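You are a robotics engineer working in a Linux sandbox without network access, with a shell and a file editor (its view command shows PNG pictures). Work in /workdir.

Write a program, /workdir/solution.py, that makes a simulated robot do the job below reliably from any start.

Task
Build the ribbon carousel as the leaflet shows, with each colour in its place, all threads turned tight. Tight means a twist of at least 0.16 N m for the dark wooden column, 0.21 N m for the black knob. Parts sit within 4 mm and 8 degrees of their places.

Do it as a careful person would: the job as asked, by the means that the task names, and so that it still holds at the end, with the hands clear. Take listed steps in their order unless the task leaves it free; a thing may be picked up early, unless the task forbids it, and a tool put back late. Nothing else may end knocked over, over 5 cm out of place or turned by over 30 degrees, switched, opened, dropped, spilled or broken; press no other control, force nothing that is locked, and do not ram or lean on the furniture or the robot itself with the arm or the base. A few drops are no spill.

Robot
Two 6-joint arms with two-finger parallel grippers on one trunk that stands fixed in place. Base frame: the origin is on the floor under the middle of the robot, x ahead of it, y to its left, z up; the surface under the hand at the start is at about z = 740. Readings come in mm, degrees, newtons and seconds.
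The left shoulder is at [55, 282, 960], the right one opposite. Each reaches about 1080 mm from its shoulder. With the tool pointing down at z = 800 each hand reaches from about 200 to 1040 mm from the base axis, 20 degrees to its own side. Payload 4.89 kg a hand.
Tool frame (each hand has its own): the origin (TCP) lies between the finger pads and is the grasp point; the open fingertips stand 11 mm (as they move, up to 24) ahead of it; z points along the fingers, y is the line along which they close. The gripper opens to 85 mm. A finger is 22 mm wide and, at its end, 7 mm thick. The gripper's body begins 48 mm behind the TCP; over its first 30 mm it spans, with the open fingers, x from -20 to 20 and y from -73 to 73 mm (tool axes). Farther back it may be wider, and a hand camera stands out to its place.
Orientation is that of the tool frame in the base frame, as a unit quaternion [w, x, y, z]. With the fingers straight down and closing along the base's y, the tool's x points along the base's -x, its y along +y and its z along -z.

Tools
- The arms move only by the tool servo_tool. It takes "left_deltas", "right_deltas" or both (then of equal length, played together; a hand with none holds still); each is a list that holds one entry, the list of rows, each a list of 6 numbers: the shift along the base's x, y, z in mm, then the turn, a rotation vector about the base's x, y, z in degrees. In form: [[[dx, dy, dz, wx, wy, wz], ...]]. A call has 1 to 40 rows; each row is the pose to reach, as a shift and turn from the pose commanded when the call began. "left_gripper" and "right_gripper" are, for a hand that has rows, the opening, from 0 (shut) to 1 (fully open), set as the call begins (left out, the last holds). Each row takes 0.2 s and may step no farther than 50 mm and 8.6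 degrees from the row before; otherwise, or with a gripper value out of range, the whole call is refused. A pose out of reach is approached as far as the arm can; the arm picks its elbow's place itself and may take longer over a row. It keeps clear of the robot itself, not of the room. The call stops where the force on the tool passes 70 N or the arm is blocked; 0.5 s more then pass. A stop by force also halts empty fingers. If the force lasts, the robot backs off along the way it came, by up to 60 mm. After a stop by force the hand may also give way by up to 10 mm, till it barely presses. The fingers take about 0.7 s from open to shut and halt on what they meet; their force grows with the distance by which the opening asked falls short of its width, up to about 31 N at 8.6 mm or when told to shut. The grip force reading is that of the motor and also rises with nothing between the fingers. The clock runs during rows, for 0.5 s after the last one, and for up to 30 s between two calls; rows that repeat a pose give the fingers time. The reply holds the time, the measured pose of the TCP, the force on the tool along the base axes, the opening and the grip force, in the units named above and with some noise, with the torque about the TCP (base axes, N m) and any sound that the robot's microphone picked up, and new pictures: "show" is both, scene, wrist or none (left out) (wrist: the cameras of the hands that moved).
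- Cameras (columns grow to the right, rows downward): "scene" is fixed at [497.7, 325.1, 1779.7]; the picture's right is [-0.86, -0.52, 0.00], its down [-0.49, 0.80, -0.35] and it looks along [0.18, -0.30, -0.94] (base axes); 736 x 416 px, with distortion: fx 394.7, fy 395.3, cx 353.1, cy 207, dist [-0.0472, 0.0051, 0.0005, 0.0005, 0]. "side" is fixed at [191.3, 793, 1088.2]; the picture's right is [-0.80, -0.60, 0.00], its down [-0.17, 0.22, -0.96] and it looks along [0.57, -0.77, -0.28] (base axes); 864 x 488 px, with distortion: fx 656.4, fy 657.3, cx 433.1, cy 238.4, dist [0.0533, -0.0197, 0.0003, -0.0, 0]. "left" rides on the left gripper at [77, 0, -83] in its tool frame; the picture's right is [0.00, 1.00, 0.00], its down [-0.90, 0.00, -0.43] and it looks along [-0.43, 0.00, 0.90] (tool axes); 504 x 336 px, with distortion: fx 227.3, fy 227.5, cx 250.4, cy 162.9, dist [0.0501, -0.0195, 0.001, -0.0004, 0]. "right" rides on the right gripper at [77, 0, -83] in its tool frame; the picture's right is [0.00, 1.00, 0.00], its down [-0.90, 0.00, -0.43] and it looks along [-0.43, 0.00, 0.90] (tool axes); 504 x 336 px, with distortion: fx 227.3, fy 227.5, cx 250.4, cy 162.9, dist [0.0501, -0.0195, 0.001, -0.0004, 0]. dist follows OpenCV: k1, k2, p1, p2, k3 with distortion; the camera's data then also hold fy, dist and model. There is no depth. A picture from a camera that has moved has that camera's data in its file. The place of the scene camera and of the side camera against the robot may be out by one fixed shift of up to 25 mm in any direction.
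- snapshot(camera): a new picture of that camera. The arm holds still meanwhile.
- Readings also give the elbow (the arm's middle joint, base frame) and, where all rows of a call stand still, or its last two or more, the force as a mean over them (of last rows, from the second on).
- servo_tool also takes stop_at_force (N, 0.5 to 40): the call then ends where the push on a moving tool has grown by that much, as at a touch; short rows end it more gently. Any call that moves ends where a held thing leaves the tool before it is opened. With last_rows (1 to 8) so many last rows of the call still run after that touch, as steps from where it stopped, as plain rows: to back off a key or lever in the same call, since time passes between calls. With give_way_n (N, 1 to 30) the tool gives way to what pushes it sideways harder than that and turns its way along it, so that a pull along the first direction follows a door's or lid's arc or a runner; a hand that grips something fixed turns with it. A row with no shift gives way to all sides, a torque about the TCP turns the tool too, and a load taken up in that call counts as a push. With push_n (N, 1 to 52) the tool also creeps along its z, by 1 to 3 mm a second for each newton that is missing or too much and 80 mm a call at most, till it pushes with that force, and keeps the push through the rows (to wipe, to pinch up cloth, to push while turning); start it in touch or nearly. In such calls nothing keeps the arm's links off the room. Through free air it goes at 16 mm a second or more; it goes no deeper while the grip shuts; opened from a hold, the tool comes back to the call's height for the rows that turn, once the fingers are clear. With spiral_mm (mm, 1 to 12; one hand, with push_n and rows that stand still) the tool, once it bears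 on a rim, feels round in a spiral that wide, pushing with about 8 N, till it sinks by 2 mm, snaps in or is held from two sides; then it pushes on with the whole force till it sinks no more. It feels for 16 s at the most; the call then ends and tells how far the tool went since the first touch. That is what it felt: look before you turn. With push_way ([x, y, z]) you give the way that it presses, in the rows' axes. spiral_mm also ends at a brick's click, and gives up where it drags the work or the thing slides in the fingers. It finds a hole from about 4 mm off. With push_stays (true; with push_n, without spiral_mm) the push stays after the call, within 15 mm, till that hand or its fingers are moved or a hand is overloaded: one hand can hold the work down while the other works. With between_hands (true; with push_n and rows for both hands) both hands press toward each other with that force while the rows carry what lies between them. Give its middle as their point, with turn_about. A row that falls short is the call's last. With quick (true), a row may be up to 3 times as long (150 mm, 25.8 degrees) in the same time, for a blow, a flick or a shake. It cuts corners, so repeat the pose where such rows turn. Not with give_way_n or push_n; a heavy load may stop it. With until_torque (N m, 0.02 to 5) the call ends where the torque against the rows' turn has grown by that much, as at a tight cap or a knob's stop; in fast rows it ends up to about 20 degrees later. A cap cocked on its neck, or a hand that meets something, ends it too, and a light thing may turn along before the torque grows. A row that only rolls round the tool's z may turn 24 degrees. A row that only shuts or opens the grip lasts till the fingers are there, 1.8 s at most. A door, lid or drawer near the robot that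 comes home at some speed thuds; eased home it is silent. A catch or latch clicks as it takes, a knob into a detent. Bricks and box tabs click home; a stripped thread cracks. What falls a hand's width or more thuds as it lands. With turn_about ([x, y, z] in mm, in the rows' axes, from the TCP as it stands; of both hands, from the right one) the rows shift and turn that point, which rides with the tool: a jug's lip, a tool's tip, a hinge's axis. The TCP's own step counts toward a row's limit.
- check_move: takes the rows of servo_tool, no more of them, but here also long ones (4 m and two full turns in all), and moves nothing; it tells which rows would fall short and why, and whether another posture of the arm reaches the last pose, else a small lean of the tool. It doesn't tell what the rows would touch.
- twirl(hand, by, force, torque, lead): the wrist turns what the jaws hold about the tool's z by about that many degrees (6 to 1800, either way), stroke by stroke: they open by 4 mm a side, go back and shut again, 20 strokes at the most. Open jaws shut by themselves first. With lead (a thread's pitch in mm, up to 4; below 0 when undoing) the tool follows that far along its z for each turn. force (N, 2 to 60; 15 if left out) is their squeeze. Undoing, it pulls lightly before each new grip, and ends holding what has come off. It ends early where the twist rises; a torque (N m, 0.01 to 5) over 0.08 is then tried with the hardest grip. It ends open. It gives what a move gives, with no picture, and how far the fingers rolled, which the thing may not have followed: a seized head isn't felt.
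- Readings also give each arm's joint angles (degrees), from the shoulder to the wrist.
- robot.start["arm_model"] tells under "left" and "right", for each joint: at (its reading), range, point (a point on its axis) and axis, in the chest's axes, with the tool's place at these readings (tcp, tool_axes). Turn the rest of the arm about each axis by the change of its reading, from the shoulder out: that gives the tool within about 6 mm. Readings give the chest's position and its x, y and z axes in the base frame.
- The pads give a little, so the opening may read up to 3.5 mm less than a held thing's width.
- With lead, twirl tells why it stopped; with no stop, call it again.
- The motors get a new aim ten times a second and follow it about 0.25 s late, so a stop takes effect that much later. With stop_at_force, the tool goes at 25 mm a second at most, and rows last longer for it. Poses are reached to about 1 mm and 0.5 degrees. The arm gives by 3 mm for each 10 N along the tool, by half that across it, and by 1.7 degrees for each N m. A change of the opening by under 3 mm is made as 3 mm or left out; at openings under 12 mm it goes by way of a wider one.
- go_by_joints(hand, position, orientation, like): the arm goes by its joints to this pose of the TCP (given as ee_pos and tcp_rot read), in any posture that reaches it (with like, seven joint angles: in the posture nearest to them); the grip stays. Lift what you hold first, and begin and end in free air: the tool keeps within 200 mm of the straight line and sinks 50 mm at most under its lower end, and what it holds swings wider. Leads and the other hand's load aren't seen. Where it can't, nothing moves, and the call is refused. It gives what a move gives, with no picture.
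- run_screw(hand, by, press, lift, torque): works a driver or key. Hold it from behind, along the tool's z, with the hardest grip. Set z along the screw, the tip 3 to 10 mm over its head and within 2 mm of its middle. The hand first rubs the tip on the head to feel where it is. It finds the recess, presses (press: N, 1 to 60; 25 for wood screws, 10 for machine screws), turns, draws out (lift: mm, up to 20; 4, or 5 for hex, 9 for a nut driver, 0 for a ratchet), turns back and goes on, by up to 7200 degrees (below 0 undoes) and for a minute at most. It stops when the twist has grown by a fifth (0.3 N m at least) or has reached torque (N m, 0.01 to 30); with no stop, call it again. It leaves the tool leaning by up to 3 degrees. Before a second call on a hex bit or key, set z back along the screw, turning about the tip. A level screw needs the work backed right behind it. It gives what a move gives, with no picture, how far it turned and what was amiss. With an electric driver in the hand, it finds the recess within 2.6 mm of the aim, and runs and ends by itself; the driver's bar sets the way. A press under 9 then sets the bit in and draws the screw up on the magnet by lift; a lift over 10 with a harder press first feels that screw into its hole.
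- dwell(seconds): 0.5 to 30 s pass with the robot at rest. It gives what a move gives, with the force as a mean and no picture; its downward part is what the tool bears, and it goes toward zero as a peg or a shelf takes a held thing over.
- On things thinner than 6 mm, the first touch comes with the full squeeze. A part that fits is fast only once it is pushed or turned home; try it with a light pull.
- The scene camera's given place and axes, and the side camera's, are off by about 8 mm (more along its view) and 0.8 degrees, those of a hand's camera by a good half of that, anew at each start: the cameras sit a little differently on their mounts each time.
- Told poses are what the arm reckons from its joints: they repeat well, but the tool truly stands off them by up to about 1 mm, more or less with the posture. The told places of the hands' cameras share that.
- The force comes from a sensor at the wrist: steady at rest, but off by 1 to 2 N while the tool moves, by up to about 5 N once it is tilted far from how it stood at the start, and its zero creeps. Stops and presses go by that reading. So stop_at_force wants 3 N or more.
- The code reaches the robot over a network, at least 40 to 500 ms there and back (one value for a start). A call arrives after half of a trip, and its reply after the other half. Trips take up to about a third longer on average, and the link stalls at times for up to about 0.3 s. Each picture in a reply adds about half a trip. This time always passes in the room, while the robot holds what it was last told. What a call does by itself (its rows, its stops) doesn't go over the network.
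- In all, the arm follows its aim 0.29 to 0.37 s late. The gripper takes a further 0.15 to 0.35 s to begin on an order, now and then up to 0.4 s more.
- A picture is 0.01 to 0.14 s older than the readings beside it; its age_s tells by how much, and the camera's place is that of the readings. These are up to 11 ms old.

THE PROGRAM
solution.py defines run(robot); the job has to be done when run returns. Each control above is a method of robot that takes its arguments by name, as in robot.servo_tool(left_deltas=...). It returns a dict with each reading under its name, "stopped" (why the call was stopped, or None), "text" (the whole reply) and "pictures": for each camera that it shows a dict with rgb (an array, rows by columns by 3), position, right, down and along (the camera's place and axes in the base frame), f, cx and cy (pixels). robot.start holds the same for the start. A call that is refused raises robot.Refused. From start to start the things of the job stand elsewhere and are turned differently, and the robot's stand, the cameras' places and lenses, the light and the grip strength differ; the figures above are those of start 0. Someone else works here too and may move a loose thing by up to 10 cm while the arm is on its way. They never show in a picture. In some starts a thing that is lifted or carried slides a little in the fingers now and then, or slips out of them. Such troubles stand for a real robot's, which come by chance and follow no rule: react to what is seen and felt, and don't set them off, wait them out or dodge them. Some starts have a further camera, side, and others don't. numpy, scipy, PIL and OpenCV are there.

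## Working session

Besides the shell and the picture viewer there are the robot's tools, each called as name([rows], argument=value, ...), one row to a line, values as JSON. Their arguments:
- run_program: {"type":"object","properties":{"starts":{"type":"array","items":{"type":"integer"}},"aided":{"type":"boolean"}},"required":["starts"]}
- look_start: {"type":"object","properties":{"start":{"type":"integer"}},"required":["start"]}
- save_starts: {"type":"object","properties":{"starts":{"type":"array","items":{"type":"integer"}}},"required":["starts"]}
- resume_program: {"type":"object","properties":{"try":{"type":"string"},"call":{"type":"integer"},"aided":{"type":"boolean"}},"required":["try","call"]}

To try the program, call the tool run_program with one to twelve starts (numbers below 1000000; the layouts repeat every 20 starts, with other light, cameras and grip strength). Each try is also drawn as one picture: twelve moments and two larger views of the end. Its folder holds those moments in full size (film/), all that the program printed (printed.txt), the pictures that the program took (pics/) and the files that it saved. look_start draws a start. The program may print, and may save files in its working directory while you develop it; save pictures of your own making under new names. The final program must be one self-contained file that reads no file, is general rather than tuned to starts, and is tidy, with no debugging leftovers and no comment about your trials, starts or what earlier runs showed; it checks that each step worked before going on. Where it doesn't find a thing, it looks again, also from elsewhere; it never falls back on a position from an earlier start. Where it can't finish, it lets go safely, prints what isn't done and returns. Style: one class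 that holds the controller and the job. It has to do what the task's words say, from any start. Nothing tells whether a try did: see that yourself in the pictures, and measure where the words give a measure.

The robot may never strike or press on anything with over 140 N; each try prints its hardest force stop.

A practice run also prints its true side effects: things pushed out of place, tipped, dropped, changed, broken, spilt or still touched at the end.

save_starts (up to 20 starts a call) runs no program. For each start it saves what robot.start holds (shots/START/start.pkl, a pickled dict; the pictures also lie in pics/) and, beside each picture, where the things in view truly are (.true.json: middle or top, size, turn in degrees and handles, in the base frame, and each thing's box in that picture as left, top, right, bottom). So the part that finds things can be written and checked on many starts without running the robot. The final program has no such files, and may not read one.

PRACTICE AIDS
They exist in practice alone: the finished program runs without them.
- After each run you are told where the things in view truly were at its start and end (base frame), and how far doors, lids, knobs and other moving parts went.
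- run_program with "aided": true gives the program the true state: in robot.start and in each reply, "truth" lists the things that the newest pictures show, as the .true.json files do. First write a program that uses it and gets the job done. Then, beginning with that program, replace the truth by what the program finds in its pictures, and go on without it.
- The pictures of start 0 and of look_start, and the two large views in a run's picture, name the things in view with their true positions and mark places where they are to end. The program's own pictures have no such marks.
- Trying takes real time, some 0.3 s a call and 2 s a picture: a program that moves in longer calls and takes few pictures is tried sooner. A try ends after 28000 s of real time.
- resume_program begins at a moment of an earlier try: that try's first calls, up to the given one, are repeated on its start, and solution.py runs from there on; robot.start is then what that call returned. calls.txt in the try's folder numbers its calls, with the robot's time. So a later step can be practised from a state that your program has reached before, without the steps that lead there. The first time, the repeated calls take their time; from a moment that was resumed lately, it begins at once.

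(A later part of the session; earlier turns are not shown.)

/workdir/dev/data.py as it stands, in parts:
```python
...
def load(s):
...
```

View /workdir/view/a.png

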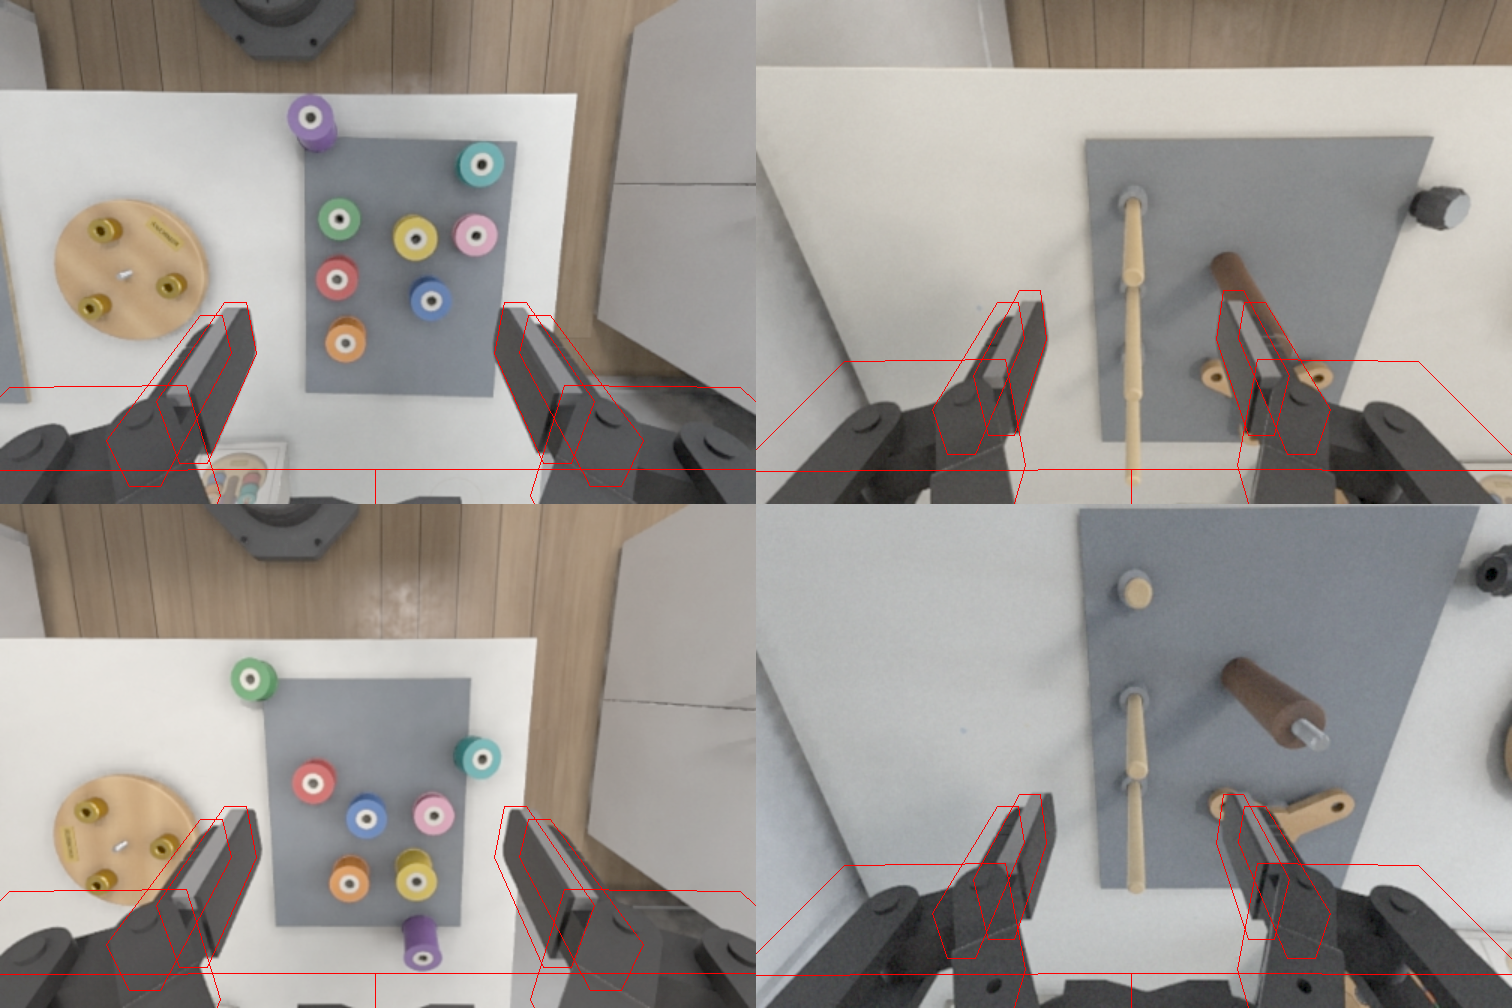

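```bash
cd /workdir && ls -la . dev runs && cat dev/geo.py
```

```text
.:
total 40
drwxr-xr-x  8 agent agent 4096 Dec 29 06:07 .
drwxr-xr-x 22 root  root  4096 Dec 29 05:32 ..
drwxr-xr-x  2 agent agent 4096 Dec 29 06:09 dev
drwxr-xr-x  2 agent agent 4096 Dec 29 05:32 pics
drwxr-xr-x 22 agent agent 4096 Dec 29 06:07 runs
drwxr-xr-x 22 agent agent 4096 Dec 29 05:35 shots
-rw-r--r--  1 agent agent 3953 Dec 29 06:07 solution.py
drwxr-xr-x  3 agent agent 4096 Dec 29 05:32 start0
drwxr-xr-x  2 agent agent 4096 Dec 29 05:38 view

dev:
total 76
drwxr-xr-x 2 agent agent 4096 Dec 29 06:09 .
drwxr-xr-x 8 agent agent 4096 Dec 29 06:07 ..
-rw-r--r-- 1 agent agent 3100 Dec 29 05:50 base.py
-rw-r--r-- 1 agent agent 1362 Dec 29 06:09 data.py
-rw-r--r-- 1 agent agent  467 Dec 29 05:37 e1.py
-rw-r--r-- 1 agent agent  753 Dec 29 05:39 e2.py
-rw-r--r-- 1 agent agent 1299 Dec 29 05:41 e3.py
-rw-r--r-- 1 agent agent 1857 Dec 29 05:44 e4.py
-rw-r--r-- 1 agent agent 1795 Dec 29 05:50 e5.py
-rw-r--r-- 1 agent agent 2356 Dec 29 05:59 e6.py
-rw-r--r-- 1 agent agent 1746 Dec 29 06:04 e7.py
-rw-r--r-- 1 agent agent  853 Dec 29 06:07 e8.py
-rw-r--r-- 1 agent agent 4641 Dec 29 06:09 geo.py
-rw-r--r-- 1 agent agent 1266 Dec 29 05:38 leafcheck.py
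-rw-r--r-- 1 agent agent  849 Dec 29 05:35 listtruth.py
-rw-r--r-- 1 agent agent  377 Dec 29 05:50 pr.py
-rw-r--r-- 1 agent agent  960 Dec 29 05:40 sheet.py
-rw-r--r-- 1 agent agent  990 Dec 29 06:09 t1.py

runs:
total 88
drwxr-xr-x 22 agent agent 4096 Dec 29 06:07 .
drwxr-xr-x  8 agent agent 4096 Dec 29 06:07 ..
drwxr-xr-x  3 agent agent 4096 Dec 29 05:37 002_start7
drwxr-xr-x  4 agent agent 4096 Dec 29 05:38 003_start0
drwxr-xr-x  4 agent agent 4096 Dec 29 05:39 004_start0
drwxr-xr-x  4 agent agent 4096 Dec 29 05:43 005_start0
drwxr-xr-x  4 agent agent 4096 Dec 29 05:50 006_start0
drwxr-xr-x  4 agent agent 4096 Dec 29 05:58 007_start0
drwxr-xr-x  4 agent agent 4096 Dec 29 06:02 008_start0
drwxr-xr-x  4 agent agent 4096 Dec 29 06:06 009_start20
drwxr-xr-x  4 agent agent 4096 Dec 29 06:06 009_start21
drwxr-xr-x  4 agent agent 4096 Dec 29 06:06 009_start22
drwxr-xr-x  4 agent agent 4096 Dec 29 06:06 009_start23
drwxr-xr-x  4 agent agent 4096 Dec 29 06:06 009_start24
drwxr-xr-x  4 agent agent 4096 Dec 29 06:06 009_start25
drwxr-xr-x  4 agent agent 4096 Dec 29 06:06 009_start26
drwxr-xr-x  4 agent agent 4096 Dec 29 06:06 009_start27
drwxr-xr-x  4 agent agent 4096 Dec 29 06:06 009_start28
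drwxr-xr-x  4 agent agent 4096 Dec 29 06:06 009_start29
drwxr-xr-x  4 agent agent 4096 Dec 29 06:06 009_start30
drwxr-xr-x  4 agent agent 4096 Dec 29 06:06 009_start31
drwxr-xr-x  4 agent agent 4096 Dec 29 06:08 010_start4
from types import SimpleNamespace as Record

import cv2
import numpy as np
from scipy.optimize import least_squares
from scipy.spatial.transform import Rotation

UP = np.array([0.0, 0.0, 1.0])
DOWN = np.diag([-1.0, 1.0, -1.0])
CAMERA_PLACE = np.array([77.0, 0.0, -83.0])
CAMERA_AXES = np.array([[0.0, -0.9024, -0.4309], [1.0, 0.0, 0.0], [0.0, -0.4309, 0.9024]])


def unit(v):
    v = np.asarray(v, float)
    return v / (np.linalg.norm(v, axis=-1, keepdims=True) + 1e-12)


def turn(vector):
    return Rotation.from_rotvec(vector, degrees=True).as_matrix()


def turn_vector(rot):
    return Rotation.from_matrix(rot).as_rotvec(degrees=True)


def heading(angle):
    a = np.radians(angle)
    return np.stack([np.cos(a), np.sin(a), np.zeros_like(a)], -1)


def bearing(v):
    return float(np.degrees(np.arctan2(v[1], v[0])))


def wrap(angle, period=360.0):
    return (angle + period / 2) % period - period / 2


def angle_between(a, b):
    return float(np.degrees(np.arccos(np.clip(unit(a) @ unit(b), -1, 1))))


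def swing(a, b):
    """The shortest rotation that takes direction a to direction b."""
    axis = np.cross(a, b)
    if np.linalg.norm(axis) < 1e-9:
        axis = np.cross(a, [0.3, 0.5, 0.8])
    return turn(unit(axis) * angle_between(a, b))


def pose(place=(0, 0, 0), rot=None):
    m = np.eye(4)
    m[:3, 3] = place
    if rot is not None:
        m[:3, :3] = rot
    return m


def apply(m, points):
    return np.asarray(points) @ m[:3, :3].T + m[:3, 3]


def inverse(m):
    return pose(-m[:3, :3].T @ m[:3, 3], m[:3, :3].T)


def shifted(m, shift):
    return pose(m[:3, 3] + shift, m[:3, :3])


def fingertip(opening):
    """How far the fingertips stand ahead of the TCP."""
    return np.sqrt(57.15 ** 2 - (opening / 2 - 5.2) ** 2) - 32.3


def gripper_boxes(opening):
    """The hand as boxes (low corner, high corner) in the tool frame."""
    tip, half = fingertip(opening), opening / 2
    wide = 62 + 0.14 * opening
    sides = [((-11, half, tip - 38), (11, half + 7, tip)),
             ((-8, half + 7, tip - 45), (8, half + 14, tip - 3)),
             ((-19, max(half - 3, 3), -48), (19, half + 33, tip - 41)),
             ((-20, 0, -100), (20, wide, -48))]
    boxes = sides + [((a[0], -b[1], a[2]), (b[0], -a[1], b[2])) for a, b in sides]
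    return np.array(boxes + [((-38, -42, -260), (38, 42, -78))], float)


def behind_boxes(points, eye, boxes):
    way = eye - points
    way[np.abs(way) < 1e-9] = 1e-9
    a = (boxes[None, :, 0] - points[:, None]) / way[:, None]
    b = (boxes[None, :, 1] - points[:, None]) / way[:, None]
    enter, leave = np.minimum(a, b).max(2), np.maximum(a, b).min(2)
    return ((leave > np.maximum(enter, 0.004)) & (enter < 1)).any(1)


def behind_cylinders(points, eye, cylinders):
    """Cylinders are rows of x, y, radius, bottom, top, upright in the points' frame."""
    c = np.asarray(cylinders, float)[None]
    way = (eye - points)[:, None]
    off = points[:, None, :2] - c[..., :2]
    a = (way[..., :2] ** 2).sum(2) + 1e-9
    b = (off * way[..., :2]).sum(2)
    disc = b ** 2 - a * ((off ** 2).sum(2) - c[..., 2] ** 2)
    root = np.sqrt(np.maximum(disc, 0))
    rise = np.where(np.abs(way[..., 2]) < 1e-9, 1e-9, way[..., 2])
    low, high = (c[..., 3] - points[:, 2:]) / rise, (c[..., 4] - points[:, 2:]) / rise
    enter = np.maximum((-b - root) / a, np.minimum(low, high))
    leave = np.minimum((-b + root) / a, np.maximum(low, high))
    return ((disc > 0) & (leave > np.maximum(enter, 0)) & (enter < 1)).any(1)


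def project(view, points, camera=None):
    camera = view.camera if camera is None else camera
    local = (np.asarray(points) - camera[:3, 3]) @ camera[:3, :3]
    depth = np.maximum(local[..., 2], 1e-3)
    x, y = local[..., 0] / depth, local[..., 1] / depth
    r2 = np.minimum(x * x + y * y, 2.2)
    k1, k2, p1, p2, k3 = view.dist
    gain = 1 + r2 * (k1 + r2 * (k2 + r2 * k3))
    xd = x * gain + 2 * p1 * x * y + p2 * (r2 + 2 * x * x)
    yd = y * gain + 2 * p2 * x * y + p1 * (r2 + 2 * y * y)
    return np.stack([xd, yd], -1) * view.focal + view.centre


def in_picture(view, pixels, margin=2):
    size = np.array(view.rgb.shape[1::-1])
    return ((pixels >= margin) & (pixels <= size - 1 - margin)).all(-1)


def sample(image, pixels):
    flat = np.clip(pixels.reshape(-1, 2), -10, 5000).astype(np.float32)
    count = len(flat)
    flat = np.vstack([flat, np.zeros((-count % 512 or 512, 2), np.float32)]).reshape(-1, 512, 2)
    values = cv2.remap(image, flat, None, cv2.INTER_LINEAR, borderMode=cv2.BORDER_REPLICATE)
    return values.reshape(-1, *image.shape[2:])[:count].reshape(*pixels.shape[:-1], *image.shape[2:])
```

```bash
cd /workdir && cat dev/base.py dev/data.py dev/t1.py dev/e8.py dev/sheet.py dev/pr.py
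```

```text
import numpy as np, cv2, pickle
from scipy.spatial.transform import Rotation as Rot

DOWN = np.array([[-1., 0, 0], [0, 1, 0], [0, 0, -1]])
def rz(a): return Rot.from_euler('z', a, degrees=True).as_matrix()
def ry(a): return Rot.from_euler('y', a, degrees=True).as_matrix()
def rx(a): return Rot.from_euler('x', a, degrees=True).as_matrix()
def qmat(q): return Rot.from_quat([q[1], q[2], q[3], q[0]]).as_matrix()

class Dev:
    def __init__(s, robot):
        s.r = robot; s.last = robot.start; s.n = 0; s.log = []
        s.cmd = {h: (np.array(s.last[h + '_ee_pos'], float), qmat(s.last[h + '_tcp_rot'])) for h in ('left', 'right')}
    def pos(s, h): return np.array(s.last[h + '_ee_pos'], float)
    def rot(s, h): return qmat(s.last[h + '_tcp_rot'])
    def move(s, h, p=None, R=None, grip=None, step=40, astep=8, hold=1, **kw):
        p0, R0 = s.pos(h), s.rot(h)
        p = p0 if p is None else np.array(p, float); R = R0 if R is None else R
        d = p - p0; w = Rot.from_matrix(R @ R0.T).as_rotvec(degrees=True)
        n = max(1, int(np.ceil(max(np.linalg.norm(d) / step, np.linalg.norm(w) / astep))))
        rows = [list(np.r_[d, w] * (i + 1) / n) for i in range(n)]
        rows += [rows[-1]] * hold
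        a = {h + '_deltas': [rows]}
        if grip is not None: a[h + '_gripper'] = grip
        s.last = s.r.servo_tool(**a, **kw)
        if s.last['stopped']:
            print('stopped', s.last['stopped']); s.cmd[h] = (s.pos(h), s.rot(h))
        else: s.cmd[h] = (p, R)
        return s.last
    def snap(s, cam, tag=''):
        r = s.r.snapshot(camera=cam)
        pic = r['pictures'][cam]
        s.log.append(dict(tag=tag, cam=cam, pic=pic, reply={k: v for k, v in r.items() if k != 'pictures'}))
        pickle.dump(s.log, open('log.pkl', 'wb'))
        return pic
    def aim(s, h, target, dist, yaw=0, pitch=0):
        """camera looks at target from dist; pitch: tool lean forward"""
        R = rz(yaw) @ ry(-pitch) @ DOWN
        along = R @ np.array([-0.43, 0, 0.9028]); 
        return np.array(target) - along * dist - R @ np.array([77, 0, -83.]), R
    def show(s, h, tag='', full=False):
        r = s.last
        if full: print(tag, '|', '; '.join(l for l in r['text'].split('\n') if not l.startswith(('chest', 'left' if h == 'right' else 'right')) and 'elbow' not in l and 'joint' not in l))
        else: print(tag, '| t', r['time_s'], 'p', r[h + '_ee_pos'], 'F', r[h + '_force'], 'T', r[h + '_wrist_torque'], 'o', r[h + '_opening'], 'g', r[h + '_finger_force'], r['stopped'], r.get('sound', ''))
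    def sync(s, h): s.cmd[h] = (s.pos(h), s.rot(h))
    def call(s, name, **kw):
        s.last = getattr(s.r, name)(**kw)
        if 'hand' in kw: s.sync(kw['hand'])
        return s.last
    def truth(s, name):
        return [t for t in s.last['truth'] if name in t['name']]
    def exact(s, h, p, R=None, **kw):
        s.move(h, p, R, **kw)
        for i in range(2):
            if np.linalg.norm(s.pos(h) - p) < 0.3: break
            s.move(h, p, R)
    def tr(s, *names):
        print([t for t in s.last['truth'] if any(n in t['name'] for n in names)])
"""Loads the 009 dataset as raw views with a told TCP."""
import pickle, numpy as np, sys
sys.path.insert(0,'/workdir/dev')
from base import DOWN, rz, ry
MOUNT=np.array([[0,-0.9024,-0.4309],[1,0,0],[0,-0.4309,0.9024]])
def load(s):
    L=pickle.load(open(f'/workdir/runs/009_start{s}/log.pkl','rb'))
    T={}
    for l in L:
        for t in l['reply']['truth']:
            T[t['name'] if t['name']!='wooden spindle' else ('spindle',t['centre'][0])]=t
    foot=np.array(T['carousel foot']['centre'])+[0,0,8]
    cmd=[np.array([x,y,1060.])+ry(15)@DOWN@[77,0,-83] for x,y in ((650,280),(820,380),(650,-230),(820,-300))]
    e=[l['pic']['position']-c for l,c in zip(L,cmd)]
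    cal=[l for l in L if l['tag']=='calib']
    for l,(yaw,pitch,dist) in zip(cal,((0,-20,260),(-90,-5,220),(0,10,230),(90,-5,220),(30,-25,180))*2):
        R=rz(yaw)@ry(-pitch)@DOWN
        e.append(l['pic']['position']-(foot-R@np.array([-0.43,0,0.9028])*dist))
    ok=[np.linalg.norm(x-np.median(e,0))<2 for x in e]; bad=[i for i,k in enumerate(ok) if not k]; e=np.mean(np.array(e)[ok],0); T["bad"]=bad
    seen=set()
    for l in L:
        p=l['pic'];Rc=np.array([p['right'],p['down'],p['along']]).T
        u,_,vt=np.linalg.svd(Rc@MOUNT.T);l['R']=u@vt
        l['tcp']=p['position']-e-l['R']@[77,0,-83]
        l['opening']=85 if l['tag'] in('survey','calib') else 64
    return L,T,e
import sys;sys.path.insert(0,'/workdir/dev')
from data import *
from geo import *
from sheet import sheet
def mk(l):
    p=l['pic'];tool=pose(l['tcp'],l['R'])
    return Record(rgb=p['rgb'],focal=np.array([p['f'],p['fy']]),centre=np.array([p['cx'],p['cy']]),dist=p['dist'],tool=tool,camera=tool@pose(CAMERA_PLACE,CAMERA_AXES),opening=l['opening'])
if __name__=='__main__':
    for s in range(20,32): L,T,e=load(s);print(s,e.round(2),T['bad'])
    ims=[]
    for s,i in ((21,0),(23,9),(26,0),(31,10)):
        L,T,e=load(s);v=mk(L[i]);im=cv2.resize(v.rgb[:,:,::-1],None,fx=1.5,fy=1.5)
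        im=(255*(im/255.)**0.6).astype(np.uint8)
        for lo,hi in gripper_boxes(v.opening)[:-1]:
            c=np.array([[x,y,z] for x in (lo[0],hi[0]) for y in (lo[1],hi[1]) for z in (max(lo[2],-60),hi[2])])
            uv=project(v,apply(v.tool,c))*1.5
            cv2.polylines(im,[cv2.convexHull(uv.astype(np.int32))],True,(0,0,255),1)
        ims.append(im)
    sheet(ims,2,'/workdir/view/a.png')
def run(robot):
    d = Dev(robot)
    for h, s in (('left', 1), ('right', -1)):
        for p, R in (([650, s*280, 1000], DOWN), ([650, s*280, 1000], rz(90) @ DOWN), ([650, s*280, 1000], DOWN), ([650, s*280, 1000], rz(-90) @ DOWN), ([550, s*180, 1000], ry(25) @ DOWN), ([750, s*180, 1050], ry(-25) @ DOWN)):
            r = d.move(h, p, R, show='wrist', hold=2)
            pic = r['pictures'][h]; Rt = d.rot(h); Rc = np.array([pic['right'], pic['down'], pic['along']]).T
            print(h, (d.pos(h) - p).round(1), Rot.from_matrix(Rt @ R.T).as_rotvec(degrees=True).round(2), (Rt.T @ (pic['position'] - d.pos(h))).round(1), (Rt.T @ pic['along']).round(4), r[h + '_joint angles'])
    print(list(r))
    print(robot.check_move(right_deltas=[[[0, 0, 0, 0, 0, 170], [0,0,0,0,0,200]]]))
    print(robot.check_move(right_deltas=[[[500, 0, 0, 0, 0, 0]]]))
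import cv2,pickle,numpy as np,sys
def sheet(ims,cols,out='view/a.png'):
    h=max(i.shape[0] for i in ims);w=max(i.shape[1] for i in ims)
    ims=[cv2.copyMakeBorder(i,0,h-i.shape[0],0,w-i.shape[1],0) for i in ims]
    while len(ims)%cols: ims.append(np.zeros_like(ims[0]))
    cv2.imwrite(out,np.vstack([np.hstack(ims[i:i+cols]) for i in range(0,len(ims),cols)]))
if __name__=='__main__':
    L=pickle.load(open(sys.argv[1]+'/log.pkl','rb'))
    z=float(sys.argv[2]);cols=int(sys.argv[3]);crop=eval(sys.argv[4]) if len(sys.argv)>4 else None
    idx=eval(sys.argv[5]) if len(sys.argv)>5 else range(len(L))
    ims=[]
    for i in idx:
        im=L[i]['pic']['rgb'][:,:,::-1]
        if crop: im=im[crop[1]:crop[3],crop[0]:crop[2]]
        im=cv2.resize(im,None,fx=z,fy=z,interpolation=cv2.INTER_CUBIC)
        im=(255*(im/255.)**0.75).astype(np.uint8)
        cv2.putText(im,f"{i} {L[i]['tag']}",(3,16),0,0.55,(0,255,255),1);ims.append(im)
    sheet(ims,cols)
import sys,re
t=open(sys.argv[1]+'/printed.txt').read()
t=re.sub(r"'size': \[[^\]]*\], ","",t);t=t.replace("'","").replace('name: ','').replace('centre: ','').replace('foot_top_z','z').replace('right_','').replace('left_','').replace('wooden ','').replace('.0,',',').replace('.0]',']')
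t=re.sub(r"; the commanded pose[^;\n]*","",t);t=re.sub(r"(?m)^stopped .*\n","",t)
print(t)
```

View /workdir/start0/pics/000_scene.png

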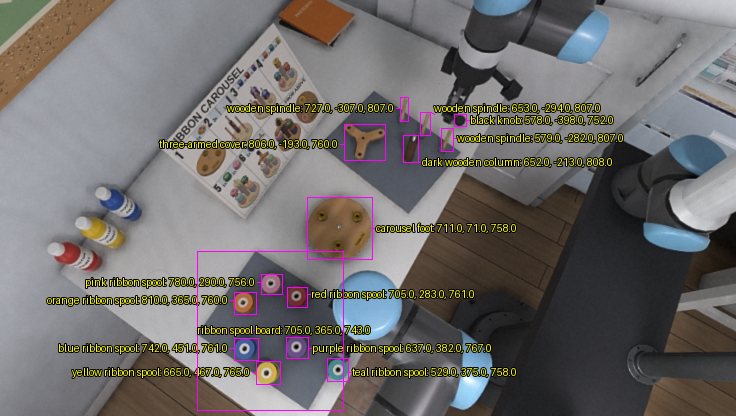

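```bash
cd /workdir && python dev/sheet.py runs/009_start23 1 3 "(0,0,504,336)" "range(0,15)" && python -c "
import sys;sys.path.insert(0,'dev')
from data import *
L,T,e=load(23)
for k,v in T.items(): print(k,v)
print([l['tag'] for l in L])
"
```

```text
carousel foot {'name': 'carousel foot', 'centre': [602.0, 80.0, 758.0], 'size': [172.0, 172.0, 36.0], 'yaw': -32.0, 'tilt': 0, 'foot_top_z': [740.0, 776.0]}
('spindle', 535.0) {'name': 'wooden spindle', 'centre': [535.0, -355.0, 807.0], 'size': [10.0, 10.0, 122.0], 'yaw': -90.0, 'tilt': 0, 'foot_top_z': [746.0, 868.0]}
('spindle', 610.0) {'name': 'wooden spindle', 'centre': [610.0, -355.0, 807.0], 'size': [10.0, 10.0, 122.0], 'yaw': -90.0, 'tilt': 0, 'foot_top_z': [746.0, 868.0]}
('spindle', 685.0) {'name': 'wooden spindle', 'centre': [685.0, -355.0, 807.0], 'size': [10.0, 10.0, 122.0], 'yaw': -90.0, 'tilt': 0, 'foot_top_z': [746.0, 868.0]}
purple ribbon spool {'name': 'purple ribbon spool', 'centre': [550.0, 364.0, 767.0], 'size': [48.0, 48.0, 42.0], 'yaw': -89.0, 'tilt': 0, 'foot_top_z': [746.0, 788.0]}
yellow ribbon spool {'name': 'yellow ribbon spool', 'centre': [692.0, 431.0, 765.0], 'size': [48.0, 48.0, 38.0], 'yaw': 88.0, 'tilt': 0, 'foot_top_z': [746.0, 784.0]}
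red ribbon spool {'name': 'red ribbon spool', 'centre': [754.0, 301.0, 761.0], 'size': [48.0, 48.0, 30.0], 'yaw': -74.0, 'tilt': 0, 'foot_top_z': [746.0, 776.0]}
teal ribbon spool {'name': 'teal ribbon spool', 'centre': [548.0, 446.0, 760.0], 'size': [48.0, 48.0, 28.0], 'yaw': -89.0, 'tilt': 0, 'foot_top_z': [746.0, 774.0]}
pink ribbon spool {'name': 'pink ribbon spool', 'centre': [625.0, 468.0, 756.0], 'size': [48.0, 48.0, 20.0], 'yaw': 90.0, 'tilt': 0, 'foot_top_z': [746.0, 766.0]}
blue ribbon spool {'name': 'blue ribbon spool', 'centre': [671.0, 321.0, 761.0], 'size': [48.0, 48.0, 30.0], 'yaw': 151.0, 'tilt': 0, 'foot_top_z': [746.0, 776.0]}
orange ribbon spool {'name': 'orange ribbon spool', 'centre': [763.0, 381.0, 760.0], 'size': [48.0, 48.0, 28.0], 'yaw': 180.0, 'tilt': 0, 'foot_top_z': [746.0, 774.0]}
green ribbon spool {'name': 'green ribbon spool', 'centre': [538.0, 266.0, 756.0], 'size': [48.0, 48.0, 20.0], 'yaw': 62.0, 'tilt': 0, 'foot_top_z': [746.0, 766.0]}
three-armed cover {'name': 'three-armed cover', 'centre': [744.0, -230.0, 760.0], 'size': [120.0, 108.0, 9.0], 'yaw': -90.0, 'tilt': 0, 'foot_top_z': [756.0, 765.0]}
dark wooden column {'name': 'dark wooden column', 'centre': [595.0, -275.0, 808.0], 'size': [28.0, 27.0, 125.0], 'yaw': -90.0, 'tilt': 0, 'foot_top_z': [746.0, 871.0]}
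black knob {'name': 'black knob', 'centre': [539.0, -127.0, 755.0], 'size': [32.0, 32.0, 25.0], 'yaw': -165.0, 'tilt': 19, 'foot_top_z': [738.0, 772.0]}
ribbon spool board {'name': 'ribbon spool board', 'centre': [655.0, 366.0, 743.0], 'size': [250.0, 330.0, 6.0], 'yaw': -89.0, 'tilt': 0, 'foot_top_z': [740.0, 746.0]}
carousel parts board {'name': 'carousel parts board', 'centre': [655.0, -265.0, 751.0], 'size': [250.0, 330.0, 22.0], 'yaw': -90.0, 'tilt': 0, 'foot_top_z': [740.0, 762.0]}
bad []
['survey', 'survey', 'survey', 'survey', 'calib', 'calib', 'calib', 'calib', 'calib', 'wooden spindle', 'wooden spindle', 'wooden spindle', 'three-armed cover', 'dark wooden column', 'black knob', 'calib', 'calib', 'calib', 'calib', 'calib', 'yellow ribbon spool', 'pink ribbon spool', 'blue ribbon spool']
```

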